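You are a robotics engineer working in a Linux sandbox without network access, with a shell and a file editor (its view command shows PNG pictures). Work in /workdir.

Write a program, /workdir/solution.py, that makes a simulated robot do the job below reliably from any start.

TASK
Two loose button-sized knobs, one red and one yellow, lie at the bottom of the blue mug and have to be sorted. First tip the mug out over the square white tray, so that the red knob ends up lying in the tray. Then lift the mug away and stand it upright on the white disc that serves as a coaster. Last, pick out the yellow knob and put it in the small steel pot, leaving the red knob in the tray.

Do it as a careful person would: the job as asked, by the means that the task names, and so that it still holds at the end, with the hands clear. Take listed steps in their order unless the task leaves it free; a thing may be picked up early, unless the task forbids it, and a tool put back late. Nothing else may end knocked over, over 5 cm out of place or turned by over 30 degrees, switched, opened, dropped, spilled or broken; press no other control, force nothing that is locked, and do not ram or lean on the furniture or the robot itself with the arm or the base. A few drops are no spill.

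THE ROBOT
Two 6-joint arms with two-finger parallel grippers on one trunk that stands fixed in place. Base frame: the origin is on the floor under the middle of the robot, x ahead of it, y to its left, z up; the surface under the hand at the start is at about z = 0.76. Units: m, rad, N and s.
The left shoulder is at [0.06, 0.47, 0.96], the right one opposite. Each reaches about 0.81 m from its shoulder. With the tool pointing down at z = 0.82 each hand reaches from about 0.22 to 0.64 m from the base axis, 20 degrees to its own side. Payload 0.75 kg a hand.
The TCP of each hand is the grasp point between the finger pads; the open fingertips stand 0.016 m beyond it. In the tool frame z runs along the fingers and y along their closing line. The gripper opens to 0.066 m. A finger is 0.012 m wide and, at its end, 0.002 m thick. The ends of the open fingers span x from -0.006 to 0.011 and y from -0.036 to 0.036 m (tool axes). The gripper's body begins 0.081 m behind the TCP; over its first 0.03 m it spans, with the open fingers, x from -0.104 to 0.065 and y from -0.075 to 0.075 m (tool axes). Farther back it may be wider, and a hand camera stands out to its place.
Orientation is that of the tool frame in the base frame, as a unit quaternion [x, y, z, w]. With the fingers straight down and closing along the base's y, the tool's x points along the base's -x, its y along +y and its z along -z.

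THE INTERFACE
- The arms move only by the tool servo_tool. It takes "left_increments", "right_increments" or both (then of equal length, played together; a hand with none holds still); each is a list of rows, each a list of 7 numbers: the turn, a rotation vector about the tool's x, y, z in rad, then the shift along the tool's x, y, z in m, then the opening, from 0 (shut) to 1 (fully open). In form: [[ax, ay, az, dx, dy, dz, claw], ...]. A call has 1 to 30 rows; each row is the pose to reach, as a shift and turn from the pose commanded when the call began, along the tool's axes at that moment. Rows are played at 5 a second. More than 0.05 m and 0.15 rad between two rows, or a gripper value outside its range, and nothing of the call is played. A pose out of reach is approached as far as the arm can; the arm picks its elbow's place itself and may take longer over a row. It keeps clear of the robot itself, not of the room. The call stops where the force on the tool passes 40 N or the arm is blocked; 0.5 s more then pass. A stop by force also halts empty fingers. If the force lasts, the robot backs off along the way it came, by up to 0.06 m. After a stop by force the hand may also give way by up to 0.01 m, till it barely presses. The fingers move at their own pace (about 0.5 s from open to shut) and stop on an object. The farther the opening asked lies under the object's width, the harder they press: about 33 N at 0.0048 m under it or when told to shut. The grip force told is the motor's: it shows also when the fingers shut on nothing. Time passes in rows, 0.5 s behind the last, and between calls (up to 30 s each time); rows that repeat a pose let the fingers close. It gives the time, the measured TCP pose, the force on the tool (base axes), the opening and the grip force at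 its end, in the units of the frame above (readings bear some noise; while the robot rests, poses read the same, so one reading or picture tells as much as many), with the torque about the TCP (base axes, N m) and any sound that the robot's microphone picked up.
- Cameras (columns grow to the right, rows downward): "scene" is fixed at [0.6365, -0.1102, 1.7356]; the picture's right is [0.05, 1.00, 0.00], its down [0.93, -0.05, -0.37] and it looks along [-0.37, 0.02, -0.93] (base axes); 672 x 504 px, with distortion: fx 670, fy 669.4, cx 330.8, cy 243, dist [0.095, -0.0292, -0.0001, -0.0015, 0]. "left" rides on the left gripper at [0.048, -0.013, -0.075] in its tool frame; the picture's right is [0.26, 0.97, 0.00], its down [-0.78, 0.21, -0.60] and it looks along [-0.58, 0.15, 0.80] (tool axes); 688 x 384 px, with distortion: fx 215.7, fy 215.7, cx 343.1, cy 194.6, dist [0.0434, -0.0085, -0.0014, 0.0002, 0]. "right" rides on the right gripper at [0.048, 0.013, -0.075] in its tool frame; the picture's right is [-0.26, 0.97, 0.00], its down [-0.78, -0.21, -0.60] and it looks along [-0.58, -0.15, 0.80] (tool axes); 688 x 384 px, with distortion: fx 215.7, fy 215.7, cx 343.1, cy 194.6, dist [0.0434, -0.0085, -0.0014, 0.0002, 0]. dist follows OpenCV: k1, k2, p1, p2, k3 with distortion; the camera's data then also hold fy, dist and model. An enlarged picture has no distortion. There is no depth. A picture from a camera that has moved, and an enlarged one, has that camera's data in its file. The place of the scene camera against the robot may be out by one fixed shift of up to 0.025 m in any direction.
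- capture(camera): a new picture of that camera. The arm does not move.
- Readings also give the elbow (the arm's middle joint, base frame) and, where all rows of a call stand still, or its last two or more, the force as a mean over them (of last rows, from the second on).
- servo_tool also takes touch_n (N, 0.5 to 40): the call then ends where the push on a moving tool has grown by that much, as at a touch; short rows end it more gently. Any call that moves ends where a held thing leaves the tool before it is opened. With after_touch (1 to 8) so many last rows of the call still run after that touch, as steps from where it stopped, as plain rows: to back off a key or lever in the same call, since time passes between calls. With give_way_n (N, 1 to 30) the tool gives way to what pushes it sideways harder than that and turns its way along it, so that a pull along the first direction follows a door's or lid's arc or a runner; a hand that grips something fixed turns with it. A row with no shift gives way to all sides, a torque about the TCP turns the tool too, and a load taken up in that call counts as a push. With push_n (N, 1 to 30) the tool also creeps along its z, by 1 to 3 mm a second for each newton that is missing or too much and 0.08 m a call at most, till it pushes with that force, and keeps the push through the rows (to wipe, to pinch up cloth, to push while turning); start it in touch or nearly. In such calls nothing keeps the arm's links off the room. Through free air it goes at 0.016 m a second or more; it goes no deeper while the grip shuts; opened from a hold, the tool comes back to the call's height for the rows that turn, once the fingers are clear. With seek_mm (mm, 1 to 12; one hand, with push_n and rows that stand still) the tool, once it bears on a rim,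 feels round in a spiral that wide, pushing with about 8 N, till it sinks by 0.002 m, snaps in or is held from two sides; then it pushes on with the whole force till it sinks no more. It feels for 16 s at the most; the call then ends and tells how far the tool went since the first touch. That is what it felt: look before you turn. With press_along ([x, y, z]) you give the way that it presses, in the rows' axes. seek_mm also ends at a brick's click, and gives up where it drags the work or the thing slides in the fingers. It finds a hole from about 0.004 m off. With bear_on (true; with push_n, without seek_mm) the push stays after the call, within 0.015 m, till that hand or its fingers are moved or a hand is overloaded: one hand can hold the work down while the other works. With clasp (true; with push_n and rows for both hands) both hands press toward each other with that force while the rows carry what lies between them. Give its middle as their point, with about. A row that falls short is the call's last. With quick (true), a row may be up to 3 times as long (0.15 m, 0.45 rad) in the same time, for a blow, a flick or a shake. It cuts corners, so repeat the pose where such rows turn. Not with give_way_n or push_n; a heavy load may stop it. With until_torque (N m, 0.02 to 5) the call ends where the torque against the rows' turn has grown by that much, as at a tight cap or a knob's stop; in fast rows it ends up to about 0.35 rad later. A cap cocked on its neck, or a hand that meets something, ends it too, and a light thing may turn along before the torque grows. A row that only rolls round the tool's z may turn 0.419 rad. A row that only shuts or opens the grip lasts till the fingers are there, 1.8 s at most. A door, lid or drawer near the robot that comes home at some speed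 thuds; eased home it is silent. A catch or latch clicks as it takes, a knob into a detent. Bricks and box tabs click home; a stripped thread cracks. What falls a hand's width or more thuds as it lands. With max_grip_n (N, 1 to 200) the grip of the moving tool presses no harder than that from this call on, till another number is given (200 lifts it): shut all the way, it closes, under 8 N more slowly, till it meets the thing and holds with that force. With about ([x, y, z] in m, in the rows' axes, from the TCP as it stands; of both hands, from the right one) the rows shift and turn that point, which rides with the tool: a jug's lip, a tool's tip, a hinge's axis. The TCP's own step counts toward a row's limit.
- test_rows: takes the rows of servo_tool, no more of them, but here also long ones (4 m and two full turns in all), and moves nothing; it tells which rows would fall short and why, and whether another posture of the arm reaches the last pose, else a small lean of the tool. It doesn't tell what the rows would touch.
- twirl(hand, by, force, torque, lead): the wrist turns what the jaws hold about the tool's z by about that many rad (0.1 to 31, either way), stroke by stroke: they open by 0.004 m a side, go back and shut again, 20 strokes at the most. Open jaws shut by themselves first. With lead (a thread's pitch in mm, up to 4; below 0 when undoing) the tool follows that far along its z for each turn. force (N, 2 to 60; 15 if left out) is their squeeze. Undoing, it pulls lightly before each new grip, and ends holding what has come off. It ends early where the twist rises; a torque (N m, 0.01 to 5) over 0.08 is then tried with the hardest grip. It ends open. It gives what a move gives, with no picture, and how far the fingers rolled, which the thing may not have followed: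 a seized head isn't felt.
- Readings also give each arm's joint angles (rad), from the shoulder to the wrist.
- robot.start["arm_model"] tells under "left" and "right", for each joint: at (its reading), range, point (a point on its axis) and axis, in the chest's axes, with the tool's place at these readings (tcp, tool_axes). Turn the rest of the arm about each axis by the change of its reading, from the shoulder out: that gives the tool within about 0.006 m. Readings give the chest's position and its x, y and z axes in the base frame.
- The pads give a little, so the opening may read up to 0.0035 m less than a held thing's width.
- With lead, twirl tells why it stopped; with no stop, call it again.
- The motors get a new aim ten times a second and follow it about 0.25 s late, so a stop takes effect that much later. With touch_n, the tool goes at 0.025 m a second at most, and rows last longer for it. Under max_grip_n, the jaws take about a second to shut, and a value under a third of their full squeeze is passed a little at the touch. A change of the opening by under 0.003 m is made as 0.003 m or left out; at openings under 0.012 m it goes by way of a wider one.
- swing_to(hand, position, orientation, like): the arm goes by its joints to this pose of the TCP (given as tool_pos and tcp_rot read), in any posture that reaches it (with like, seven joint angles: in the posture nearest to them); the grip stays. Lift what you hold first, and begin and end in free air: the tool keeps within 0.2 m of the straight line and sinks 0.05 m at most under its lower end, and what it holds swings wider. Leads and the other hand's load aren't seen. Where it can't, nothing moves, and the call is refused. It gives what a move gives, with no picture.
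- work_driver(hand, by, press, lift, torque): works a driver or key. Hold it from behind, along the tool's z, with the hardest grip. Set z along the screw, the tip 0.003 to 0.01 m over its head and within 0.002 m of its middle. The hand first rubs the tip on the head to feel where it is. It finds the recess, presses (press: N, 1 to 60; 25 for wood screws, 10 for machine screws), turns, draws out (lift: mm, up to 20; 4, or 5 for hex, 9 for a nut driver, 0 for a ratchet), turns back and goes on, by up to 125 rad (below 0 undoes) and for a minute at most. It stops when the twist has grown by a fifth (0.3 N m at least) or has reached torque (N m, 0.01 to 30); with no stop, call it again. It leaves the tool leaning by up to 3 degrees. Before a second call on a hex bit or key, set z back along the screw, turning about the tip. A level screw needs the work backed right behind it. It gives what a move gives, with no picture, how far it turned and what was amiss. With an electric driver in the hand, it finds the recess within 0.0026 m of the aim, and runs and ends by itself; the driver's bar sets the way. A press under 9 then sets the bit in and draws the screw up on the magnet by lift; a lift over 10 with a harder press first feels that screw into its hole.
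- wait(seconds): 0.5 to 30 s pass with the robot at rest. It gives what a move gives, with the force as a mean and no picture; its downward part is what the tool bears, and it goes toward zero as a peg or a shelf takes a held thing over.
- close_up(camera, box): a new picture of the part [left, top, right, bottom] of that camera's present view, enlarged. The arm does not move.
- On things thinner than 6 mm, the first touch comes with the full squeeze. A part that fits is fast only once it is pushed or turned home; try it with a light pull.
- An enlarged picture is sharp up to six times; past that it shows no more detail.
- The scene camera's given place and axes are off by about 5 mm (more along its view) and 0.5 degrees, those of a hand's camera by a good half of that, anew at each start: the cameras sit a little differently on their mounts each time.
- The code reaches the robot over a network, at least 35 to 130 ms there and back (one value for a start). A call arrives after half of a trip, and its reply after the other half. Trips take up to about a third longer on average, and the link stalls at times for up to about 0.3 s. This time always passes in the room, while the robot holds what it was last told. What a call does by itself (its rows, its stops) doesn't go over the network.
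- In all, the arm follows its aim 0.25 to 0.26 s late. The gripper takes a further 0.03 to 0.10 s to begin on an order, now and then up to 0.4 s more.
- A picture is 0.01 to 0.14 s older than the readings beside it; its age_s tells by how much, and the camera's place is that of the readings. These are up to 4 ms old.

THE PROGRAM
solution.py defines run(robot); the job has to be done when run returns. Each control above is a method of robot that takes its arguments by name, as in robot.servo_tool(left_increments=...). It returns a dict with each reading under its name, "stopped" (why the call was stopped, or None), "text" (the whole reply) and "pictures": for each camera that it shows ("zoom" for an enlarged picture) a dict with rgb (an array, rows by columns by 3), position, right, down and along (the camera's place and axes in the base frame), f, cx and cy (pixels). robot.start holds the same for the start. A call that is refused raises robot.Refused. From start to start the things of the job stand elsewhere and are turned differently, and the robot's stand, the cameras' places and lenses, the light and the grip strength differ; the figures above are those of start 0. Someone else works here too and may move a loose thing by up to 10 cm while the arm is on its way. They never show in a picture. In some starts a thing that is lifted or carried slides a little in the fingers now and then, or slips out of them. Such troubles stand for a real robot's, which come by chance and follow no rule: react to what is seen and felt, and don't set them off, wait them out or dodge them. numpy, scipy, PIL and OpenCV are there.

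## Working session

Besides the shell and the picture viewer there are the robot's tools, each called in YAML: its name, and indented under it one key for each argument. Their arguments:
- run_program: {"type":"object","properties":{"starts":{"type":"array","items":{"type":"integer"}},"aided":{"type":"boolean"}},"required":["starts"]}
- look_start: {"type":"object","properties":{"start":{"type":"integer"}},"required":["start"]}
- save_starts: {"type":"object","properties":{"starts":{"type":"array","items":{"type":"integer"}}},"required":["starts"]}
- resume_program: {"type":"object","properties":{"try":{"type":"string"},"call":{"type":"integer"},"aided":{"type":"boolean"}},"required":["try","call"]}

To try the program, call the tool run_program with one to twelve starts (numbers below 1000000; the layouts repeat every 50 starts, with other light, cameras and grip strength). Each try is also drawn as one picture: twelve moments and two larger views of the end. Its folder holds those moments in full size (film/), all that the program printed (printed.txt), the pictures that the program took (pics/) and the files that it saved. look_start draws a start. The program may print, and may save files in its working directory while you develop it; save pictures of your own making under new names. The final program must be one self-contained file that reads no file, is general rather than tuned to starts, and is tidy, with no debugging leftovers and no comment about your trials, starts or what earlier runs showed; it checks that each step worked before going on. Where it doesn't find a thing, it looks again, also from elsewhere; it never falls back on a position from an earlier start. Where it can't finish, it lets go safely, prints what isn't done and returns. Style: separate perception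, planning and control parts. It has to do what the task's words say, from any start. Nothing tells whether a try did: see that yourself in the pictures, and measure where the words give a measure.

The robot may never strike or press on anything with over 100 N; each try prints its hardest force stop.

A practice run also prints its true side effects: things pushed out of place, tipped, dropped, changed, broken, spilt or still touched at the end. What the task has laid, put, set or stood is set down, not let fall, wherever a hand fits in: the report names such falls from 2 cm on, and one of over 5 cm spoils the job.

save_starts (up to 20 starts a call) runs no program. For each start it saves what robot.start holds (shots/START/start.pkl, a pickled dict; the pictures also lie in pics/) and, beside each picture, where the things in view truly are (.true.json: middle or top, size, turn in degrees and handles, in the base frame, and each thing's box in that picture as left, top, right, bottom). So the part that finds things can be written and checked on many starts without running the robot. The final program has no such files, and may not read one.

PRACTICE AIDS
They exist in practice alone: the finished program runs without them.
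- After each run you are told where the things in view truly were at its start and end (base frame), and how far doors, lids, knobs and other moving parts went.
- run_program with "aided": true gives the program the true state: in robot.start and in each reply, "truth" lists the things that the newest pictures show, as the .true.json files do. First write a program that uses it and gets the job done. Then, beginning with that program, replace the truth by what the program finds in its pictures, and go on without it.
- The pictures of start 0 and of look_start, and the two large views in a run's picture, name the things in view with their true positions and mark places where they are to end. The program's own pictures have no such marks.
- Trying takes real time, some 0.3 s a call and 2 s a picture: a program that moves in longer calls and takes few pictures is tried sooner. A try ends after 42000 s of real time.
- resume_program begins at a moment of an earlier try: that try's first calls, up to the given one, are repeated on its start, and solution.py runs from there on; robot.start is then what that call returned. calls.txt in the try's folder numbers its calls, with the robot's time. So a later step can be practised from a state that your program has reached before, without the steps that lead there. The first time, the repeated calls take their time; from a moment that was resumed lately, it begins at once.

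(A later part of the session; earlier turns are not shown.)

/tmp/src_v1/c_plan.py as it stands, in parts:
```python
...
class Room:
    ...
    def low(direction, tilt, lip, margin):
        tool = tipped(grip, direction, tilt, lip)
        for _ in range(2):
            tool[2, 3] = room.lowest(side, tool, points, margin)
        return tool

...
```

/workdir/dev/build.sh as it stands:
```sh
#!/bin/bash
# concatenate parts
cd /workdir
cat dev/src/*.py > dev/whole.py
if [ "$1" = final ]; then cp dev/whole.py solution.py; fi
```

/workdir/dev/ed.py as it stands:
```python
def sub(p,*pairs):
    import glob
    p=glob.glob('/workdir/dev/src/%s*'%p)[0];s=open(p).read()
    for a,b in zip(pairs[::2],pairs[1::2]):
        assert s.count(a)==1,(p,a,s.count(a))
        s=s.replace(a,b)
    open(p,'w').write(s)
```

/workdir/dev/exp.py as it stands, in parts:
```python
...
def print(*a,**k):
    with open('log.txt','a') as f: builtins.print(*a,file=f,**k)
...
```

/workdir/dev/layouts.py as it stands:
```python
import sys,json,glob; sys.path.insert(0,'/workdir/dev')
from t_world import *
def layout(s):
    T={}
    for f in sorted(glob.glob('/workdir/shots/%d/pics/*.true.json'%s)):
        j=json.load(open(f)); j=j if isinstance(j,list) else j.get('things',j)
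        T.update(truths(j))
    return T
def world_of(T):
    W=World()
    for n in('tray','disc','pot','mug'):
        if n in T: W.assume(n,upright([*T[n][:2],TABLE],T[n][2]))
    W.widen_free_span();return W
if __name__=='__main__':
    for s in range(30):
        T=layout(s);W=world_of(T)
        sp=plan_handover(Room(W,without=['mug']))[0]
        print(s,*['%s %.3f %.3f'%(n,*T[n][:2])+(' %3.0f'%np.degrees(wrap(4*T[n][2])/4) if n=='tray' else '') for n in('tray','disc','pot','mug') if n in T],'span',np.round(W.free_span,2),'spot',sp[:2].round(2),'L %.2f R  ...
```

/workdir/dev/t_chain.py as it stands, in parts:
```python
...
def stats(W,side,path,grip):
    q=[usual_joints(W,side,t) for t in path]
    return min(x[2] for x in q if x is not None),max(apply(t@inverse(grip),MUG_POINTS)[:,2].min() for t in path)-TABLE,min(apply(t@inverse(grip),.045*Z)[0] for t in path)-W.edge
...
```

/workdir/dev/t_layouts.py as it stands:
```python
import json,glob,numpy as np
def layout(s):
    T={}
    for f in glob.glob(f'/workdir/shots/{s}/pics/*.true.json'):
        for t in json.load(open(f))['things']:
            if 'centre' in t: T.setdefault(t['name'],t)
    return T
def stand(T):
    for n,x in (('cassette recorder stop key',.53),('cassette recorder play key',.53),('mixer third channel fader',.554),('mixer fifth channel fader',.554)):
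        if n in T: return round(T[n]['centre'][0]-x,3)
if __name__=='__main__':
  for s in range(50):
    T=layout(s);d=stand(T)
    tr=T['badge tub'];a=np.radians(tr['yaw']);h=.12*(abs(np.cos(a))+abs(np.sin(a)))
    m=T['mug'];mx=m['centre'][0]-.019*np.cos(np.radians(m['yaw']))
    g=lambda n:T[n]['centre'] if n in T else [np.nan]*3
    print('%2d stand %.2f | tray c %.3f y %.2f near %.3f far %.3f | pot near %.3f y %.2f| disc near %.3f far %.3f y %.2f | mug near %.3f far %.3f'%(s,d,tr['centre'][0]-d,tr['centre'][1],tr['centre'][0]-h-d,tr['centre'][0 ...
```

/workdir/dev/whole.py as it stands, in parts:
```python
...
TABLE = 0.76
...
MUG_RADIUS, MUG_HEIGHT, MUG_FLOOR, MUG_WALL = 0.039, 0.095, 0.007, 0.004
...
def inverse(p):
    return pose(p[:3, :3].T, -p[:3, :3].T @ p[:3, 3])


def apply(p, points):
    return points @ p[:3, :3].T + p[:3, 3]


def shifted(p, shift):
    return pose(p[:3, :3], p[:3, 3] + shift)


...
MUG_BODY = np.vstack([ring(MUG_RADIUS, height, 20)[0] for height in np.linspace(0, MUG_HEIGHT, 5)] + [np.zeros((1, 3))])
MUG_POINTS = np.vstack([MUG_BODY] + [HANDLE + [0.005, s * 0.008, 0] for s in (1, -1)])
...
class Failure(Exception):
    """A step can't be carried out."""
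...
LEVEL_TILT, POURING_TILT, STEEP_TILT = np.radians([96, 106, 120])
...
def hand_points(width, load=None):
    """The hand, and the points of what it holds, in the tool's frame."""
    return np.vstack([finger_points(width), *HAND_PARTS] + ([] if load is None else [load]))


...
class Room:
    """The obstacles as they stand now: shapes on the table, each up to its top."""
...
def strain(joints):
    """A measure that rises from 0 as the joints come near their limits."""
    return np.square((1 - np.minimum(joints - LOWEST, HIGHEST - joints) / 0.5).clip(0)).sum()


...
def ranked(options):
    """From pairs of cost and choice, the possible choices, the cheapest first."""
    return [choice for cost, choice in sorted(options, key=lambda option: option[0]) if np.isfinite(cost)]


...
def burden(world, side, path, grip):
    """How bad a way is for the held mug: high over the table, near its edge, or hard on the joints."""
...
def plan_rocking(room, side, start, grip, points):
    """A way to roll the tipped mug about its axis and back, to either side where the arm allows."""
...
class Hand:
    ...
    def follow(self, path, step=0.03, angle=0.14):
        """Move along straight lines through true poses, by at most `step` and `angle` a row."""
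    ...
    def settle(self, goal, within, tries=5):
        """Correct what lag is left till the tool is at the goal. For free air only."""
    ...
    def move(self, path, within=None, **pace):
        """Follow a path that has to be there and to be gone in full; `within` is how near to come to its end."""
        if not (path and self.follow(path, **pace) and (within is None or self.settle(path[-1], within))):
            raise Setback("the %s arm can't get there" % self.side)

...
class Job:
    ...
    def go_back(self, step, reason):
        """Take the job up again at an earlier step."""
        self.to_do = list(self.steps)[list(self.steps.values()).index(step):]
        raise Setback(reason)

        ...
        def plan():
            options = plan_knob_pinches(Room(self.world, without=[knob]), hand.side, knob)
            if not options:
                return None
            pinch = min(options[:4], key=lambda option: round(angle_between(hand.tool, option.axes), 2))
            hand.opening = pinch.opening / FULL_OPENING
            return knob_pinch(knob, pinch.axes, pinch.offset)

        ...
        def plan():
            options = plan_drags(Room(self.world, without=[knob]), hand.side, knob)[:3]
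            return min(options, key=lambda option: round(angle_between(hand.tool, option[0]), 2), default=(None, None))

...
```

```bash
cd /workdir && cat dev/src/d_control.py && cat dev/src/a_base.py
```

```text
# ======================================================================================
# Control: the hands and the cameras
# ======================================================================================

# What a hand holds, and the tool's pose in that thing's frame.
Hold = namedtuple("Hold", "name grip")


def reading_of(reply, side):
    tool = pose(Rotation.from_quat(reply[side + "_tcp_rot"]).as_matrix(), reply[side + "_tool_pos"])
    return Reading(side, np.delete(reply[side + "_joint angles"], 2), tool, reply[side + "_width"])


class Hand:
    """One arm. Its methods take true poses and make up for the sag and friction of the soft joints."""

    def __init__(self, robot, world, side):
        self.robot, self.world, self.side = robot, world, side
        self.reading = reading_of(robot.start, side)
        self.aim = self.reading.tool
        self.opening = 1.0
        # The way each joint last moved, and what it has lagged beyond the expected drag.
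        self.sense, self.trim = np.zeros(6), np.zeros(6)
        self.hold = None

    @property
    def tool(self):
        return self.world.true_tool(self.side, self.reading.joints)

    @property
    def load(self):
        """The points of what it holds, in the tool's frame."""
        return self.hold and apply(inverse(self.hold.grip), MUG_POINTS if self.hold.name == "mug" else KNOB_POINTS)

    @property
    def points(self):
        return hand_points(max(self.reading.width, self.opening * FULL_OPENING), self.load)

    @property
    def slipped(self):
        return self.hold is not None and self.reading.width < (0.002 if self.hold.name == "mug" else 0.009)

    def bodies(self):
        """The arm's parts, each as points round a convex body."""
        elbow, wrist, _ = arm_chain(self.side, self.reading.joints)
        ball = lattice(np.full(3, -0.04), np.full(3, 0.04), 0.08)
        parts = [finger_points(self.reading.width), *HAND_PARTS]
        return ([apply(self.tool, part + 0.008 * unit(part - part.mean(axis=0))) for part in parts]
                + [np.vstack([a + ball, b + ball]) for a, b in ((SHOULDER[self.side], elbow), (elbow, wrist))])

    def command_for(self, joints):
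        """What the arm has to be told so that it comes to rest at these readings."""
        _, wrist, tool = arm_chain(self.side, joints)
        laden = self.hold is not None and self.hold.name == "mug"
        lever = level_length((wrist + tool[:3, 3]) / 2 - SHOULDER[self.side]) * (1 + 0.2 * laden)
        sag = np.array([0, -0.053 * lever, -0.0066 * (1 + laden), 0, 0, 0])
        friction = np.array([0.001, 0.04 * lever, 0.008, 0.002, 0.003, 0.002])
        return tool_at(self.side, joints + sag + friction * self.sense + self.trim)

    def play(self, aims):
        """Send poses, as the arm reads them, to the robot. Tells whether it went all the way."""
        stops = 0
        while aims:
            batch, aims = aims[:30], aims[30:]
            steps = [inverse(self.aim) @ aim for aim in batch]
            rows = [[*turn_vector(step[:3, :3]).tolist(), *step[:3, 3].tolist(), self.opening] for step in steps]
            reply = self.robot.servo_tool(**{self.side + "_increments": rows})
            halted = reply["stopped"] or "out of reach" in reply["text"]
            self.reading = reading_of(reply, self.side)
            self.aim = self.reading.tool if halted else batch[-1]
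            if self.slipped:
                self.trim = np.zeros(6)
                raise Setback("the %s slipped from the fingers" % self.hold.name)
            if halted:
                stops += 1
                if stops > 3 or "force" not in (reply["stopped"] or ""):
                    self.trim = np.zeros(6)
                    return False
                # The joints' friction alone can read as the force limit; it reads less in a slow move.
                rest = batch[np.argmin([distance_between(self.aim, aim) for aim in batch]):] + aims
                aims = [aim for a, b in zip([self.aim] + rest, rest) for aim in between(a, b, 0.005, 0.04)]
        return True

    def follow(self, path, step=0.03, angle=0.14):
        """Move along straight lines through true poses, by at most `step` and `angle` a row."""
        joints = turning_point = self.reading.joints
        aims, last = [self.aim], self.tool
        for goal in path:
            for tool in between(last, goal, step, angle):
                joints = self.world.joints_for(self.side, tool, joints)
                if joints is None:
                    return False
                moves = np.abs(joints - turning_point) > 0.003
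                self.sense = np.where(moves, np.sign(joints - turning_point), self.sense)
                turning_point = np.where(moves, joints, turning_point)
                aims += between(aims[-1], self.command_for(joints), 0.045, 0.145)
            last = goal
        return self.play(aims[1:] + aims[-1:])

    def settle(self, goal, within, tries=5):
        """Correct what lag is left till the tool is at the goal. For free air only."""
        untried = self.trim
        for _ in range(tries):
            error = twist_between(self.tool, goal)
            if np.linalg.norm(error[3:]) < within and np.linalg.norm(error[:3]) < 0.03:
                return True
            joints = self.world.joints_for(self.side, goal, self.reading.joints)
            if joints is None:
                return False
            self.trim = (self.trim + 0.6 * (joints - self.reading.joints)).clip(-0.06, 0.06)
            if not self.follow([goal]):
                return False
        if np.linalg.norm((self.tool - goal)[:3, 3]) < within + 0.004:
            return True
        # Something is in the way, so this was no lag.
        self.trim = untried
        return False

    def move(self, path, within=None, **pace):
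        """Follow a path that has to be there and to be gone in full; `within` is how near to come to its end."""
        if not (path and self.follow(path, **pace) and (within is None or self.settle(path[-1], within))):
            raise Setback("the %s arm can't get there" % self.side)

    def relax(self):
        """Stop pressing on whatever the hand has met."""
        self.sense = np.zeros(6)
        aim = self.command_for(self.reading.joints)
        self.play(between(self.aim, aim, 0.045, 0.145))

    def grip(self, width):
        """Open or shut the fingers to a width; returns the width they come to."""
        self.opening = float(np.clip(width / FULL_OPENING, 0, 1))
        self.play([self.aim] * 3)
        return self.reading.width


class Cameras:
    """Takes pictures, blanks out the arms in them, and passes what they show to the world."""

    def __init__(self, robot, world, hands):
        self.robot, self.world, self.hands = robot, world, hands

    def picture(self, name, box=None):
        if box is None:
            picture = self.robot.capture(camera=name)["pictures"][name]
        else:
            picture = self.robot.close_up(camera=name, box=box)["pictures"]["zoom"]
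        return View(picture, self.hands[name].reading if name in self.hands else None)

    def view(self, name, box=None):
        view = self.picture(name, box)
        if view.reading:
            view.hide_fingers(self.world.mount(view))
        return view

    def without_arms(self, view):
        camera = self.world.camera(view)
        for hand in self.hands.values():
            if view.reading is not hand.reading:
                for body in hand.bodies():
                    view.hide(body, camera)
            if hand.hold:
                view.hide(apply(hand.tool, hand.load), camera)
        return view

    def look(self, name, *wanted):
        """Update the world from a new picture; returns the names of what it showed."""
        return self.world.observe(self.without_arms(self.view(name)), wanted)

    def zoom(self, name, points):
        """Update the world from a new picture, and enlarge what it shows round these points; None if it doesn't."""
        view = self.without_arms(self.view(name))
        self.world.observe(view)
        reach = np.vstack([points + 0.018 * corner for corner in (X + Z, Y + Z, -X, -Y)])
        pixels = view.project(reach, self.world.camera(view))
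        low, high = np.maximum(pixels.min(axis=0), 0), np.minimum(pixels.max(axis=0), view.size - 1)
        return self.view(name, np.r_[low, high].astype(int).tolist()) if (high - low).min() > 20 else None

    def knobs_in(self, name, area):
        """The knobs that a camera sees in the area that `area()` gives."""
        view = self.zoom(name, area().spots) if len(area().spots) else None
        return find_knobs(self.without_arms(view), self.world.camera(view), area()) if view else []


"""Tip two knobs out of a mug into a tray, stand the mug on a disc, put the yellow knob in a pot.

The parts, in order: geometry, perception, planning, control, and the steps of the job.
Units are metres, radians and newtons. A pose is a 4 x 4 matrix in the base frame.
"""
import copy
import itertools
from collections import Counter, namedtuple

import cv2
import numpy as np
from scipy.linalg import block_diag
from scipy.spatial.transform import Rotation

# ======================================================================================
# Geometry: the things, poses and the arm
# ======================================================================================

TABLE = 0.76
TRAY_HALF, TRAY_HEIGHT, TRAY_FLOOR, TRAY_INNER = 0.12, 0.03, 0.003, 0.114
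DISC_RADIUS, DISC_HEIGHT = 0.06, 0.001
POT_RADIUS, POT_HEIGHT, POT_FLOOR = 0.047, 0.085, 0.007
MUG_RADIUS, MUG_HEIGHT, MUG_FLOOR, MUG_WALL = 0.039, 0.095, 0.007, 0.004
KNOB_RADIUS, KNOB_TOP_RADIUS, KNOB_HEIGHT = 0.01, 0.008, 0.016
# Middle line of the handle in the mug's frame: x toward the handle, z up from the foot.
HANDLE = np.array([[0.043, 0, 0.0775], [0.0495, 0, 0.0804], [0.0595, 0, 0.0763], [0.067, 0, 0.0662],
                   [0.069, 0, 0.054], [0.065, 0, 0.040], [0.056, 0, 0.0256], [0.0446, 0, 0.0166]])

FULL_OPENING = 0.066
UPPER_ARM, ELBOW_KINK, FOREARM, HAND_LENGTH = np.hypot(0.3, 0.06), np.arctan2(0.06, 0.3), 0.3, 0.2
SHOULDER = {"left": np.array([0.06, 0.47, 0.96]), "right": np.array([0.06, -0.47, 0.96])}
# The left arm counts its waist and both rolls the other way round.
JOINT_SIGNS = {"left": np.array([-1, 1, 1, -1, 1, -1]), "right": np.ones(6)}
# Cross-sections of a finger in the tool's frame: z, its span in x, and its span outward from the half opening.
FINGER = np.array([[0.016, -0.0012, 0.0084, 0, 0.0024], [-0.01, -0.0103, 0.0138, 0.0026, 0.0134],
                   [-0.036, -0.0194, 0.0192, 0, 0.024], [-0.047, -0.026, 0.026, 0, 0.026],
                   [-0.072, -0.026, 0.026, 0, 0.026], [-0.081, -0.026, 0.026, 0, 0.042]])
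FINGERTIP, TIP_HALF_WIDTH = np.array([0.0036, 0, 0.016]), 0.005
CAMERA_IN_TOOL = np.array([0.048, 0, -0.075])
TOOL_IN_WRIST = np.array([[0.0, 0, 1], [0, 1, 0], [-1, 0, 0]])

X, Y, Z = np.eye(3)


def unit(v):
    return v / np.maximum(np.linalg.norm(v, axis=-1, keepdims=True), 1e-12)


def wrap(angle):
    return (angle + np.pi) % (2 * np.pi) - np.pi


def heading(angle):
    return np.array([np.cos(angle), np.sin(angle), 0.0])


def bearing(v):
    return np.arctan2(v[1], v[0])


def level_length(v):
    """The length of a vector, or of each of many, seen from above."""
    return np.hypot(v[..., 0], v[..., 1])


def turn(rotation_vector):
    return cv2.Rodrigues(np.asarray(rotation_vector, float))[0]


def turn_vector(matrix):
    return Rotation.from_matrix(matrix).as_rotvec()


def angle_between(a, b):
    """The angle between two sets of axes, or those of two poses."""
    return np.linalg.norm(turn_vector(b[:3, :3] @ a[:3, :3].T))


def pose(rotation=None, position=(0, 0, 0)):
    result = np.eye(4)
    if rotation is not None:
        result[:3, :3] = rotation
    result[:3, 3] = position
    return result


def upright(position, yaw=0.0):
    return pose(turn(Z * yaw), position)


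def inverse(p):
    return pose(p[:3, :3].T, -p[:3, :3].T @ p[:3, 3])


def apply(p, points):
    return points @ p[:3, :3].T + p[:3, 3]


def shifted(p, shift):
    return pose(p[:3, :3], p[:3, 3] + shift)


def nudged(p, twist):
    """The pose turned about its own origin and shifted, both along the outer axes."""
    return pose(turn(twist[:3]) @ p[:3, :3], p[:3, 3] + twist[3:])


def twist_between(a, b):
    return np.r_[turn_vector(b[:3, :3] @ a[:3, :3].T), b[:3, 3] - a[:3, 3]]


def distance_between(a, b):
    """How far apart two poses are, a turn counting as the way it takes at a hand's length."""
    return np.linalg.norm(twist_between(a, b) * np.repeat([HAND_LENGTH, 1], 3))


def between(a, b, step=0.02, angle=0.1):
    """Poses along the straight way from a (left out) to b."""
    twist = twist_between(a, b)
    count = int(max(1, np.ceil(np.linalg.norm(twist[3:]) / step), np.ceil(np.linalg.norm(twist[:3]) / angle)))
    return [nudged(a, twist * k / count) for k in range(1, count + 1)]


def pointing(azimuth, lean):
    """Tool axes for fingers that lean from straight down toward an azimuth, hand camera trailing."""
    return turn(Z * azimuth) @ turn(Y * (np.pi - lean))


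def arm_chain(side, joints):
    """The elbow, the wrist and the tool's pose at these joint angles."""
    q = joints * JOINT_SIGNS[side]
    waist = turn(Z * q[0])
    elbow = SHOULDER[side] + UPPER_ARM * (waist @ turn(Y * (q[1] + ELBOW_KINK)))[:, 2]
    forearm = waist @ turn(Y * (q[1] + q[2] - np.pi / 2))
    wrist = elbow + FOREARM * forearm[:, 0]
    axes = forearm @ turn(X * q[3]) @ turn(Y * q[4]) @ turn(X * q[5]) @ TOOL_IN_WRIST
    return elbow, wrist, pose(axes, wrist + HAND_LENGTH * axes[:, 2])


def tool_at(side, joints):
    return arm_chain(side, joints)[2]


def postures(side, tool):
    """The joint angles, elbow up, that reach a tool pose: none, or one for each bend of the wrist."""
    reach = tool[:3, 3] - HAND_LENGTH * tool[:3, 2] - SHOULDER[side]
    cosine = (reach @ reach - UPPER_ARM ** 2 - FOREARM ** 2) / (2 * UPPER_ARM * FOREARM)
    if abs(cosine) > 1:
        return []
    bend, waist = np.arccos(cosine), bearing(reach)
    lean = np.arctan2(level_length(reach), reach[2]) - np.arctan2(FOREARM * np.sin(bend), UPPER_ARM + FOREARM * cosine)
    w = (turn(Z * waist) @ turn(Y * (lean + bend - np.pi / 2))).T @ tool[:3, :3] @ TOOL_IN_WRIST.T
    return [JOINT_SIGNS[side] * [waist, lean - ELBOW_KINK, bend + ELBOW_KINK, np.arctan2(s * w[1, 0], -s * w[2, 0]),
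                                 s * np.arccos(np.clip(w[0, 0], -1, 1)), np.arctan2(s * w[0, 1], s * w[0, 2])]
            for s in (1, -1)]


def finger_corners(width, sign, sections, margin=0.0):
    return np.array([[x, sign * (width / 2 + y), z + margin] for z, low, high, inner, outer in sections
                     for x in (low - margin, high + margin) for y in (inner - margin, outer + margin)])


def ring(radius, height, count):
    """Points of a level circle, anticlockwise, and their tangents."""
    angles = np.arange(count) * 2 * np.pi / count
    outward = np.c_[np.cos(angles), np.sin(angles), np.zeros(count)]
    return radius * outward + height * Z, np.cross(Z, outward)


# Points on the things' surfaces, each in its own frame.
MUG_BODY = np.vstack([ring(MUG_RADIUS, height, 20)[0] for height in np.linspace(0, MUG_HEIGHT, 5)] + [np.zeros((1, 3))])
MUG_POINTS = np.vstack([MUG_BODY] + [HANDLE + [0.005, s * 0.008, 0] for s in (1, -1)])
POT_POINTS = np.vstack([ring(POT_RADIUS + 0.002, height, 20)[0] for height in (0, POT_HEIGHT + 0.002)])
KNOB_POINTS = np.vstack([ring(KNOB_RADIUS, -KNOB_HEIGHT / 2, 16)[0],
                         ring(KNOB_TOP_RADIUS, KNOB_HEIGHT / 2 + 0.001, 16)[0]])


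class Failure(Exception):
    """A step can't be carried out."""


class Setback(Failure):
    """A step has gone wrong, but may be tried again."""
```

```bash
cd /workdir && cat dev/drv.py dev/drv_rock.py dev/sum.sh dev/lg.sh dev/t_chain.py dev/chain_impl.py; cat dev/ed.py
```

```text
import sys; sys.path.insert(0,'/workdir/dev')
from wrap import *
import whole
def run(robot):
    robot=instrument(robot)
    try: whole.run(robot)
    except Exception: log(traceback.format_exc());print('CRASH')
    log('END #%d t=%.0f'%(robot.n,robot.t))
import sys; sys.path.insert(0,'/workdir/dev')
from wrap import *
import whole
def run(robot):
    ko=whole.Job.knobs_are_out
    whole.Job.knobs_are_out=lambda j: ko(j) and False
    robot=instrument(robot)
    try: whole.run(robot)
    except Exception: log(traceback.format_exc());print('CRASH')
    log('END #%d t=%.0f'%(robot.n,robot.t))
#!/bin/bash
# sum.sh RUN : setbacks, stops, last knob sightings
for d in $(ls -d /workdir/runs/$1* | sort -V); do echo "== ${d##*/} $(tail -1 $d/log.txt) maxF $(grep -oE ' F [0-9]+' $d/log.txt | cut -c4- | sort -n | tail -1) | $(grep -oE '^> (shift_knob|drag_knob|show_knob|lay_knob|raise_mug|swivel_mug|ask_for_new_grip)' $d/log.txt | cut -c3- | tr '\n' ' ')"
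grep -E '^(PRINT|Traceback|[A-Za-z]*Error)|!!' $d/log.txt | grep -v "heard: thud'\]$" | sed -E 's/ +/ /g; s/; the commanded pose is now.*//' | cut -c1-150 | head -${2:-8}; done
#!/bin/bash
# lg.sh RUN [from line pattern] [to pattern] [width]
f=/workdir/runs/$1/log.txt; [ -f $f ] || f=$(ls -d /workdir/runs/$1*|head -1)/log.txt
sed -n "/${2:-.}/,/${3:-^END}/p" $f | sed -E 's/ +/ /g; s/ q \[[^]]*\]//; s/\| tray.*pot [-0-9. ]+//; s/; the commanded pose is now.*//; s/0\.([0-9]{3})/.\1/g' | cut -c1-${4:-170} | head -${5:-60}
"""offline: the planning chain on true layouts, some with things moved"""
import os;os.environ['OMP_NUM_THREADS']=os.environ['OPENBLAS_NUM_THREADS']='1'
import sys,time,pickle; sys.path.insert(0,'/workdir/dev')
import t_layouts
from layouts import *
from multiprocessing import Pool
def edge_of(s): return .22+t_layouts.stand(t_layouts.layout(s))
def variant(s,k):
    T=layout(s)
    if k==0: return T
    rng=np.random.default_rng(s*100+k);W0=world_of(T)
    for _ in range(500):
        U={n:v.copy() for n,v in T.items()}
        n=['tray','tray','pot','mug'][k%4]
        U[n][:2]+=rng.uniform(.04,.1)*heading(rng.uniform(0,7))[:2];U['mug'][2]=rng.uniform(0,7)
        W=world_of(U)
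        e=edge_of(s)
        if min(U[m][0]-d for m,d in(('tray',.1),('pot',.045),('mug',.04)))<e or W.free_span[1]>e+.295: continue
        tr=inverse(W.thing('tray'))
        out=lambda P:np.abs(apply(tr,P)[:,:2]).max(axis=1).min()>.125
        if out(apply(W.thing('mug'),MUG_POINTS)) and out(apply(W.thing('pot'),POT_POINTS)) and out(W.place('disc')+ring(.06,0,20)[0]) and level_length(W.place('pot')-W.place('disc'))>.11: return U
    return T
def stats(W,side,path,grip):
    q=[usual_joints(W,side,t) for t in path]
    return min(x[2] for x in q if x is not None),max(apply(t@inverse(grip),MUG_POINTS)[:,2].min() for t in path)-TABLE,min(apply(t@inverse(grip),.045*Z)[0] for t in path)-W.edge
def chain(a):
    import chain_impl
    t0=time.process_time();r=dict(case=a);W=world_of(variant(*a));W.edge=edge_of(a[0])
    try: chain_impl.chain(W,r,stats)
    except Failure as e: r['fail']=str(e)
    r['t']=time.process_time()-t0;return r
if __name__=='__main__':
    cases=[(s,k) for s in range(50) for k in range(int(sys.argv[2]))] if len(sys.argv)<4 else [tuple(map(int,c.split(','))) for c in sys.argv[3:]]
    with Pool(os.cpu_count()) as p: R=p.map(chain,cases,1)
    pickle.dump(R,open('/tmp/chain_%s.pkl'%sys.argv[1],'wb'))
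    print('cases',len(R),'time med %.1f max %.1f'%(np.median([r['t'] for r in R]),max(r['t'] for r in R)),'fails',[(r['case'],r['fail']) for r in R if 'fail' in r])
    for key in('takeR','carry','takeL','line','tilt','beyond','disc'):
        S=[(r[key],r['case']) for r in R if key in r]
        if not S: continue
        q=np.array([s[0][0] for s in S]);h=np.array([s[0][1] for s in S])
        print('%-7s n=%d elbow min %.2f p10 %.2f med %.2f n<.8: %d | height med %.3f p90 %.3f max %.3f n>.07: %d'%(key,len(S),q.min(),np.percentile(q,10),np.median(q),(q<.8).sum(),np.median(h),np.percentile(h,90),h.max(),(h>.07).sum()),'worst',S[q.argmin()][1],S[h.argmax()][1])
    for key in('carry','line','tilt','beyond','disc'):
        v=np.array([r[key][2] for r in R if key in r]);print(key,'mug middle beyond edge pct 0/10/25/50',np.percentile(v,[0,10,25,50]).round(3),'n<.03:',(v<.03).sum(),'n<0:',(v<0).sum())
    v=[(r['spot'][0]-edge_of(r['case'][0]),r['case']) for r in R if 'spot' in r];print('spot beyond edge',[(round(a,3),b) for a,b in sorted(v)[:5]])
    print('pinch elbow',sorted((round(float(r['pinch_elbow']),2),r['case']) for r in R if 'pinch_elbow' in r)[:8])
    for key in('hgap','dgap'): print(key,np.percentile([r[key] for r in R if key in r],[0,10,50]).round(3))
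    for key in('miss','lip'):
        v=np.array([r[key] for r in R if key in r]);print(key,np.percentile(v,[50,90,100]).round(3))
    print('az',sorted(Counter(round(r['az']) for r in R if 'az' in r).items()),'rock',Counter(r.get('rock') for r in R))
from whole import *
def take(W,side,r,key,to_tip,stats):
    grip=plan_mug_grip(Room(W,without=['mug']),side,to_tip)
    if grip is not None:
        tool=W.thing('mug')@grip;r[key]=(stats(W,side,[backed(tool,.075)],grip)[0],0);return grip
def stand(W,side,start,grip,spots):
    room=Room(W)
    way=next(filter(None,(plan_set_down(room,side,start,grip,s,m) for s,m in itertools.product(spots,(.02,.008)))),None)
    if way is None: raise Failure('no set down')
    return way
def aside(W,start,g,r,stats):
    path,mug=stand(W,'right',start,g,plan_handover(Room(W)));r['carry']=stats(W,'right',path,g)
    r['hgap']=level_length(apply(mug,HANDLE)-W.place('pot')).min()-POT_RADIUS;W.assume('mug',mug);r['spot']=mug[:2,3]
def chain(W,r,stats):
    side='left';grip=take(W,'left',r,'takeL',True,stats)
    if grip is None:
        g=take(W,'right',r,'takeR',False,stats)
        if g is None: raise Failure('R no grip')
        start=backed(W.thing('mug')@g,.03);W.known.discard('mug');aside(W,start,g,r,stats)
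        grip=take(W,'left',r,'takeL',True,stats)
        if grip is None:
            side='right';grip=take(W,'right',r,'takeR',True,stats);print(r['case'],'right pours; spot',r['spot'])
            if grip is None: raise Failure('no pourer')
    start=backed(W.thing('mug')@grip,.03);W.known.discard('mug')
    plan=plan_tipping(Room(W),side,start,grip)
    for k,p in zip(('line','tilt','beyond'),plan): r[k]=stats(W,side,p,grip)
    m=plan[2][5]@inverse(grip);lip=apply(m,MUG_HEIGHT*Z-MUG_RADIUS*heading(bearing(grip[:3,3])))
    r['lip']=lip[2]-TABLE;r['miss']=level_length(lip+.045*unit(m[:3,2]*[1,1,0])-W.place('tray'))
    start=shifted(plan[1][0],.015*Z)
    r['az']=np.degrees(bearing(grip[:3,3]))%360;r['rock']=len(plan_rocking(Room(W),side,plan[2][-1],grip,hand_points(MUG_WALL,apply(inverse(grip),MUG_POINTS))))
    if side=='right':
        aside(W,start,grip,r,stats);grip=take(W,'left',r,'takeL',False,stats)
        if grip is None: raise Failure('L no grip after R pour')
        start=backed(W.thing('mug')@grip,.03);W.known.discard('mug')
    path,mug=stand(W,'left',start,grip,[W.place('disc')+DISC_HEIGHT*Z]);r['disc']=stats(W,'left',path,grip)
    r['dgap']=level_length(apply(mug,HANDLE)-W.place('pot')).min()-POT_RADIUS
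    W.assume('mug',mug)
    spot=plan_clear_spot(Room(W),True);knob=Knob(shifted(STANCES[0],spot),0);W.knobs=[]
    if not W.in_tray(spot): print(r['case'],'relay on table',spot.round(3),'gap %.3f'%Room(W).gap(spot[None]))
    r['shift']=[level_length(spot-x) for x in SHOULDER.values()]
    P=plan_knob_pinches(Room(W),'left',knob)
    if not P: raise Failure('L cannot reach clear spot')
    t=knob_pinch(knob,P[0].axes,P[0].offset);r['pinch_elbow']=usual_joints(W,'left',backed(t,.045))[2]
    pts=hand_points(.02,apply(inverse(inverse(knob.place)@t),KNOB_POINTS))
    if plan_lowering(Room(W),'left',backed(t,.035),W.place('pot')+POT_DEPTH*Z,pts,.08) is None: raise Failure('no way to pot')
    if not plan_knob_pinches(Room(W),'right',knob): raise Failure('R cannot reach clear spot')
def sub(p,*pairs):
    import glob
    p=glob.glob('/workdir/dev/src/%s*'%p)[0];s=open(p).read()
    for a,b in zip(pairs[::2],pairs[1::2]):
        assert s.count(a)==1,(p,a,s.count(a))
        s=s.replace(a,b)
    open(p,'w').write(s)
```

```bash
cd /workdir && ls runs | tail -8; ls runs/062*; cat runs/062*/printed.txt | head -30; ls runs/062*/*.py /tmp/*.py 2>/dev/null | head -30; cat /tmp/lip.py; cat dev/wrap.py
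```

```text
058_start1036
058_start1037
058_start1038
058_start1049
059_start1038
060_start1038
061_start1038
062_start1038
calls.txt
film
film.png
pics
printed.txt
solution.py
start [94] ([451, -188, 821], 109) ([463, -175, 821], 105)
tilt 0.40 z 0.898 [100] ([455, -186, 840], 115) ([467, -173, 841], 111)
roll 1 [100] ([451, -187, 830], 115) ([463, -174, 829], 110)
roll -1 [100] ([454, -182, 825], 114) ([466, -169, 826], 110)
tilt 0.55 z 0.890 [102] ([453, -183, 834], 116) ([465, -171, 834], 112)
roll 1 [102] ([451, -187, 838], 117) ([463, -174, 838], 113)
roll -1 [102] ([338, -105, 772], 0) ([400, -101, 773], 97)
/tmp/az.py
/tmp/before_tidy.py
/tmp/col.py
/tmp/d1.py
/tmp/d49.py
/tmp/e1.py
/tmp/e2.py
/tmp/e3.py
/tmp/e4.py
/tmp/e5.py
/tmp/f.py
/tmp/f2.py
/tmp/g.py
/tmp/lip.py
/tmp/mugk.py
/tmp/prof.py
/tmp/rim.py
/tmp/rng.py
/tmp/t.py
/tmp/t3.py
/tmp/t_pot.py
/tmp/why.py
runs/062_start1038/solution.py
import os;os.environ['OMP_NUM_THREADS']=os.environ['OPENBLAS_NUM_THREADS']='1'
import sys,pickle;sys.path.insert(0,'/workdir/dev')
from layouts import *
from multiprocessing import Pool
names=['table','floor','wall','device','platform','pot']
def binding(room,side,tool,points,margin):
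    centres,radii=room.spheres(side,tool,points);best=(-9,)
    for n,(top,distance) in zip(names,room.floors+room.obstacles):
        sq=(radii+margin)**2-distance(centres).clip(0)**2
        v=np.where(sq>0,top+np.sqrt(sq.clip(0))-centres[:,2],-9);i=v.argmax()
        if v[i]>best[0]:
            nf=len(finger_points(0));ends=np.cumsum([nf]+[len(p) for p in HAND_PARTS]+[len(MUG_BODY),16,1,6])
            best=(v[i],n,['finger','rail','cam','bracket','housing','mug','handle','wrist','forearm'][np.searchsorted(ends,i,'right')])
    return best[1:]
def one(a):
    s,az=a;W=world_of(layout(s));W.known.discard('mug');room=Room(W);out=[]
    for sign in(1,-1):
        grip=rim_grip(np.radians(az),sign);pts=hand_points(MUG_WALL,apply(inverse(grip),MUG_POINTS));tray=W.thing('tray');O=[]
        for u,v,d in itertools.product(*[np.linspace(-.06,.06,7)]*2,np.radians(np.arange(-180,180,10))):
            lip=apply(tray,np.array([u,v,.05]))
            if np.cos(d-bearing(lip-SHOULDER['left']))<0: continue
            tool=tipped(grip,d,POURING_TILT,lip);q=posture(W,'left',tool)
            if q is not None:
                low=room.lowered('left',tool,pts,.011);h=low[2,3]-tool[2,3]
                O.append((h+.05,level_length(lip-.045*heading(d)-tray[:3,3]),strain(q),d,lip,low))
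        if not O: continue
        for tag,key in(('now',lambda o:o[0]/.01+(o[1]/.035)**2+o[2]),('low',lambda o:o[0]/.003+(o[1]/.035)**2+o[2])):
            o=min(O,key=key);out.append((tag,key(o),'%s lip %d miss %d str %.1f %s'%(tag,o[0]*1e3,o[1]*1e3,o[2],'/'.join(binding(room,'left',o[5],pts,.011)))))
    return s,[min((o for o in out if o[0]==t),key=lambda o:o[1])[2] for t in('now','low')] if out else None
R=pickle.load(open('/tmp/chain_r3.pkl','rb'))
with Pool(2) as p:
    for s,o in p.map(one,[(r['case'][0],round(r['az'])) for r in R if r['lip']>.044]): print(s,o)
"""dev-only logging wrapper round the robot and the job"""
import sys,copy,pickle,builtins,time,traceback,functools; sys.path.insert(0,'/workdir/dev')
import whole
from whole import *
from t_world import truths,err
np.set_printoptions(precision=3,suppress=True,linewidth=200)
def log(*a):
    with open('log.txt','a') as f: builtins.print(*a,file=f)
class Spy:
    def __init__(s,robot): s.r=robot;s.start=robot.start;s.n=0;s.t=0;s.truth=None;s.Refused=robot.Refused
    def __getattr__(s,name):
        f=getattr(s.r,name)
        def call(**k):
            r=f(**k);s.n+=1;s.t=r.get('time',s.t)
            if name in('capture','close_up'): s.truth=r.get('truth')
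            else:
                s.force={k:np.linalg.norm(r[k+'_force']) for k in('left','right')}
                extra=[l[:230] for l in r['text'].split('\n') if not l.startswith(('left_','right_','chest','time','right joints allow','left joints allow','stops so far'))]
                if extra or r['stopped']: log('   !! #%d t=%.1f'%(s.n,s.t),r['stopped'],extra)
            return r
        return call
def brief(truth):
    o=''
    for t in truth or []:
        if 'centre' in t and t['name'] in('mug','spare knob'): o+=' | %s %.3f %.3f %.3f t%d y%d'%(t['name'][-4:],*t['centre'],t['tilt'],t['yaw'])
    return o
def instrument(robot,keep=False):
    spy=Spy(robot);views=[]
    def wrapm(cls,name,after):
        f=getattr(cls,name)
        @functools.wraps(f)
        def g(self,*a,**k):
            t0=time.process_time()
            if cls is whole.Job: log('> %s #%d t=%.1f'%(name,spy.n,spy.t),*[getattr(x,'side',x) for x in a if isinstance(x,(str,whole.Hand))])
            r=f(self,*a,**k)
            if after: after(self,a,k,r,time.process_time()-t0)
            return r
        setattr(cls,name,g)
    for n,f in list(vars(whole.Job).items()):
        if callable(f) and not isinstance(f,staticmethod) and not n.startswith('_') and n not in('travel','way','others','unconfirmed','nearer_hand','pinches','mug_grip','mug_is_on_disc','colours_are_clear','make_room','park','overlook','spot_knobs','work','view_tray_from_right','partner'): wrapm(whole.Job,n,None)
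    def moved(h,goal,tag,r):
        e=twist_between(goal,h.tool)
        log('   %s %s #%d %s at'%(h.side[0],tag,spy.n,'' if r else 'FAILED'),goal[:3,3],'err',(e[3:]*1e3).round(1),'%.1f°'%np.degrees(np.linalg.norm(e[:3])),'q',h.reading.joints.round(1),'w %.1f F %.0f'%(h.reading.width*1e3,spy.force[h.side]))
    depth=[0];st=whole.Hand.settle
    def settle(h,goal,*a,**k):
        depth[0]+=1;n=spy.n;r=st(h,goal,*a,**k);depth[0]-=1
        if spy.n>n: moved(h,goal,'settle x%d'%(spy.n-n),r)
        return r
    whole.Hand.settle=settle
    wrapm(whole.Hand,'follow',lambda h,a,k,r,dt: depth[0] or moved(h,a[0][-1],'follow',r))
    wrapm(whole.Hand,'grip',lambda h,a,k,r,dt: log('   grip %.3f -> %.4f'%(a[0],r)))
    def looked(W,a,k,r,dt):
        v=a[0];log('   look #%d'%spy.n,v.reading.side if v.reading else 'scene',list(a[1]) if len(a)>1 else '','->',','.join(sorted(r)),'|',err(W,truths(spy.truth or [])),brief(spy.truth))
    wrapm(whole.World,'observe',looked)
    vi=whole.View.__init__
    def vinit(v,picture,reading=None):
        vi(v,picture,reading);v.picture=picture
    whole.View.__init__=vinit
    ob=whole.World.observe
    def observe(W,v,wanted=()):
        dump('look',v,W,wanted=list(wanted))
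        return ob(W,v,wanted)
    whole.World.observe=observe
    def dump(tag,v,W,**k):
        pic=dict(v.picture);pic['rgb']=cv2.imencode('.png',pic['rgb'])[1]
        with open('looks.pkl','ab') as f: pickle.dump(dict(tag=tag,n=spy.n,picture=pic,reading=v.reading and tuple(v.reading),clear=cv2.imencode('.png',v.clear)[1],world=copy.deepcopy({**W.__dict__,'knobs':[(k.place,k.yellowness) for k in W.knobs]}),truth=spy.truth,**k),f)
    spy.dump=dump
    fk=whole.find_knobs
    def find_knobs(v,cam,area):
        dump('knob',v,spy.world,area=tuple(area));r=fk(v,cam,area)
        log('   knobs #%d'%spy.n,v.reading.side if v.reading else 'scene','->',*['%s t%d y%d'%(k.centre,np.degrees(np.arccos(k.place[2,2])),k.yellowness) for k in r],brief([t for t in spy.truth or [] if t['name']!='mug']));return r
    whole.find_knobs=find_knobs
    hm=whole.held_mug
    def held_mug(v,cam,grip):
        dump('held',v,spy.world,grip=grip);r=hm(v,cam,grip)
        log('   held #%d'%spy.n,None if r is None else 'depth %.1f'%((.095-r[2,3])*1e3)+' turn %s'%np.degrees(turn_vector((inverse(grip)@r)[:3,:3])).round(1),brief(spy.truth));return r
    whole.held_mug=held_mug
    wi=whole.World.__init__
    def winit(W): wi(W);spy.world=W
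    whole.World.__init__=winit
    said=Counter()
    def say(*a):
        log('PRINT #%d t=%.0f'%(spy.n,spy.t),*a);said[a[0]]+=1
        if said[a[0]]>5 and a[0].startswith('Try'): raise whole.Failure('dev: looping')
    whole.print=say
    wrapm(whole.World,'fit_fingers',lambda W,a,k,r,dt: log('   fingers #%d'%spy.n,a[0].reading.side,r,(W.state[W.slots[a[0].reading.side,'mount']]*1e3).round(1)))
    hc=whole.Job.held_colour
    def held_colour(j,h): r=hc(j,h);log('   held colour %.0f'%r,[round(k.yellowness) for k in j.world.knobs]);return r
    whole.Job.held_colour=held_colour
    return spy
```

```bash
cd /workdir && cat > /tmp/edit1.py <<'EOF'
import sys; sys.path.insert(0,'/workdir/dev')
from ed import sub
sub('c_',
'''            options.append((height / 0.01 + (miss / 0.035) ** 2 + strain(joints), (direction, lip)))
''','''            options.append((height / 0.006 + (miss / 0.035) ** 2 + strain(joints), (direction, lip)))
''',
'''    """A way to tip the held mug out over the tray, in three parts: into line, up to level, and beyond."""
''','''    """A way to tip the held mug out over the tray: into line, up to level, to a gentle slope and to a steep one."""
''',
'''                ways.append((burden(world, side, lining_up[3:] + tilting, grip), (lining_up, tilting, beyond)))
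        if ways:
            return ranked(ways)[0]
''','''                ways.append((burden(world, side, lining_up[3:] + tilting, grip), (lining_up, tilting)))
        if ways:
            gentle = round((POURING_TILT - LEVEL_TILT) / TILT_STEP) + 1
            return Tipping(*ranked(ways)[0], beyond[:gentle], beyond[gentle:])
''',
'''np.arange(LEVEL_TILT, STEEP_TILT + further, 0.035)''','''np.arange(LEVEL_TILT, STEEP_TILT + further, TILT_STEP)''',
'''LEVEL_TILT, POURING_TILT, STEEP_TILT = np.radians([96, 106, 120])''','''LEVEL_TILT, POURING_TILT, STEEP_TILT, TILT_STEP = np.radians([96, 106, 119, 2])''',
'''Pinch = namedtuple("Pinch", "axes offset opening")
''','''Pinch = namedtuple("Pinch", "axes offset opening")
Tipping = namedtuple("Tipping", "lining_up tilting gentle steep")
''',
'''    return burden(room.world, side, sum(plan, [])[3:], grip) if plan else np.inf
''','''    if plan is None:
        return np.inf
    fall = apply(plan.gentle[-1] @ inverse(grip), MUG_BODY)[:, 2].min() - TABLE
    return burden(room.world, side, sum(plan, [])[3:], grip) + fall / 0.006
''')
sub('e_',
'''        lining_up, tilting, beyond = plan
        hand.move(lining_up, step=0.02, angle=0.1)
''','''        hand.move(plan.lining_up, step=0.02, angle=0.1)
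''',
'''        hand.move(tilting, step=0.015, angle=0.055)
        hand.settle(tilting[-1], 0.004)
        hand.move(beyond[:8], angle=0.012)
        hand.move(beyond[8:], angle=0.03)
        if self.pourings:
            hand.follow(plan_rocking(Room(self.world), hand.side, beyond[-1], hand.hold.grip, hand.points), angle=0.06)
        self.robot.wait(seconds=1.0)
        self.pourings += 1
        self.way_back = [shifted(tool, 0.015 * Z) for tool in (tilting + beyond)[::-1]]
''','''        hand.move(plan.tilting, step=0.015, angle=0.055)
        hand.settle(plan.tilting[-1], 0.004)
        # Rocked on a gentle slope, the knobs creep out while the lip is still low.
        hand.move(plan.gentle, angle=0.012)
        self.rock_mug(hand, plan.gentle[-1])
        hand.move(plan.steep, angle=0.012)
        if self.pourings:
            self.rock_mug(hand, plan.steep[-1])
        self.robot.wait(seconds=1.0)
        self.pourings += 1
        self.way_back = [shifted(tool, 0.015 * Z) for tool in (plan.tilting + plan.gentle + plan.steep)[::-1]]

    def rock_mug(self, hand, tool):
        hand.follow(plan_rocking(Room(self.world), hand.side, tool, hand.hold.grip, hand.points), angle=0.05)
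''',
'''        # A knob that has stayed in the mug is rocked loose; if that fails too, it gets a steeper slope.
''','''        # A knob that has stayed in the mug twice gets a steeper slope.
''',
'''            # A knob that shows nowhere, even at a second count, may be hidden in the mug after all.
            self.miscounts += 1
            self.go_back(self.sort_knobs if self.miscounts % 2 else self.tip_mug, "the two knobs can't be made out")
''','''            self.miscounts += 1
            if self.miscounts > 3:
                raise Failure("the two knobs can't be found")
            # A knob that shows nowhere, even at a second count, may be hidden in the mug after all.
            self.go_back(self.tip_mug if self.miscounts == 2 else self.sort_knobs, "the two knobs can't be made out")
''')
EOF
python3 /tmp/edit1.py && dev/build.sh && python3 - <<'EOF'
s=open('/workdir/dev/chain_impl.py').read()
s=s.replace("for k,p in zip(('line','tilt','beyond'),plan): r[k]=stats(W,side,p,grip)","for k,p in zip(('line','tilt','beyond'),(plan[0],plan[1],plan[2]+plan[3])): r[k]=stats(W,side,p,grip)")
s=s.replace("r['rock']=len(plan_rocking(Room(W),side,plan[2][-1],grip,hand_points(MUG_WALL,apply(inverse(grip),MUG_POINTS))))","rock=plan_rocking(Room(W),side,plan[2][-1],grip,hand_points(MUG_WALL,apply(inverse(grip),MUG_POINTS)));r['rock']=len(rock)\n    low=lambda t:apply(t@inverse(grip),MUG_BODY)[:,2].min()-TABLE\n    r['liprock']=max(map(low,rock+plan[2][-1:]));r['lip112']=low(plan[3][2]);r['nsteep']=len(plan[3])")
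open('/workdir/dev/chain_impl.py','w').write(s)
s=open('/workdir/dev/t_chain.py').read()
s=s.replace("for key in('miss','lip'):","for key in('miss','lip','liprock','lip112','nsteep'):")
open('/workdir/dev/t_chain.py','w').write(s)
EOF
python3 -c "
import numpy as np
print(np.degrees(np.arange(np.radians(96),np.radians(120),.035)), np.degrees(np.arange(np.radians(96),np.radians(119),np.radians(2))))"
time timeout 570 python3 dev/t_chain.py r4 1 2>&1 | cut -c1-220
```

```text
[ 96.          98.00535228 100.01070457 102.01605685 104.02140913
 106.02676141 108.0321137  110.03746598 112.04281826 114.04817055
 116.05352283 118.05887511] [ 96.  98. 100. 102. 104. 106. 108. 110. 112. 114. 116. 118.]
cases 50 time med 11.1 max 53.0 fails []
takeR   n=50 elbow min 1.08 p10 1.59 med 1.81 n<.8: 0 | height med 0.000 p90 0.000 max 0.000 n>.07: 0 worst (12, 0) (0, 0)
carry   n=50 elbow min 0.65 p10 1.03 med 1.26 n<.8: 1 | height med 0.050 p90 0.098 max 0.099 n>.07: 14 worst (20, 0) (20, 0)
takeL   n=50 elbow min 0.91 p10 0.97 med 1.09 n<.8: 0 | height med 0.000 p90 0.000 max 0.000 n>.07: 0 worst (38, 0) (0, 0)
line    n=50 elbow min 0.84 p10 1.01 med 1.10 n<.8: 0 | height med 0.038 p90 0.055 max 0.100 n>.07: 2 worst (38, 0) (20, 0)
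tilt    n=50 elbow min 0.92 p10 1.02 med 1.20 n<.8: 0 | height med 0.051 p90 0.058 max 0.080 n>.07: 2 worst (38, 0) (36, 0)
beyond  n=50 elbow min 1.16 p10 1.24 med 1.47 n<.8: 0 | height med 0.072 p90 0.090 max 0.099 n>.07: 30 worst (32, 0) (36, 0)
disc    n=50 elbow min 0.68 p10 0.98 med 1.16 n<.8: 1 | height med 0.052 p90 0.073 max 0.100 n>.07: 10 worst (49, 0) (14, 0)
carry mug middle beyond edge pct 0/10/25/50 [0.056 0.069 0.08  0.09 ] n<.03: 0 n<0: 0
line mug middle beyond edge pct 0/10/25/50 [0.056 0.06  0.079 0.09 ] n<.03: 0 n<0: 0
tilt mug middle beyond edge pct 0/10/25/50 [0.054 0.071 0.099 0.114] n<.03: 0 n<0: 0
beyond mug middle beyond edge pct 0/10/25/50 [0.054 0.074 0.106 0.135] n<.03: 0 n<0: 0
disc mug middle beyond edge pct 0/10/25/50 [0.072 0.1   0.113 0.128] n<.03: 0 n<0: 0
spot beyond edge [(np.float64(0.06), (5, 0)), (np.float64(0.06), (15, 0)), (np.float64(0.06), (16, 0)), (np.float64(0.06), (22, 0)), (np.float64(0.06), (20, 0))]
pinch elbow [(0.89, (38, 0)), (0.97, (6, 0)), (0.97, (12, 0)), (1.0, (32, 0)), (1.01, (20, 0)), (1.02, (45, 0)), (1.07, (14, 0)), (1.07, (29, 0))]
hgap [0.038 0.06  0.205]
dgap [0.036 0.047 0.09 ]
miss [0.025 0.042 0.065]
lip [0.041 0.057 0.068]
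liprock [0.072 0.086 0.097]
lip112 [0.058 0.078 0.086]
nsteep [6. 6. 6.]
az [(60, 1), (105, 3), (120, 7), (135, 5), (150, 24), (210, 4), (225, 2), (285, 1), (300, 3)] rock Counter({18: 49, 9: 1})
real	6m4.253s
user	11m51.765s
sys	0m0.247s
```

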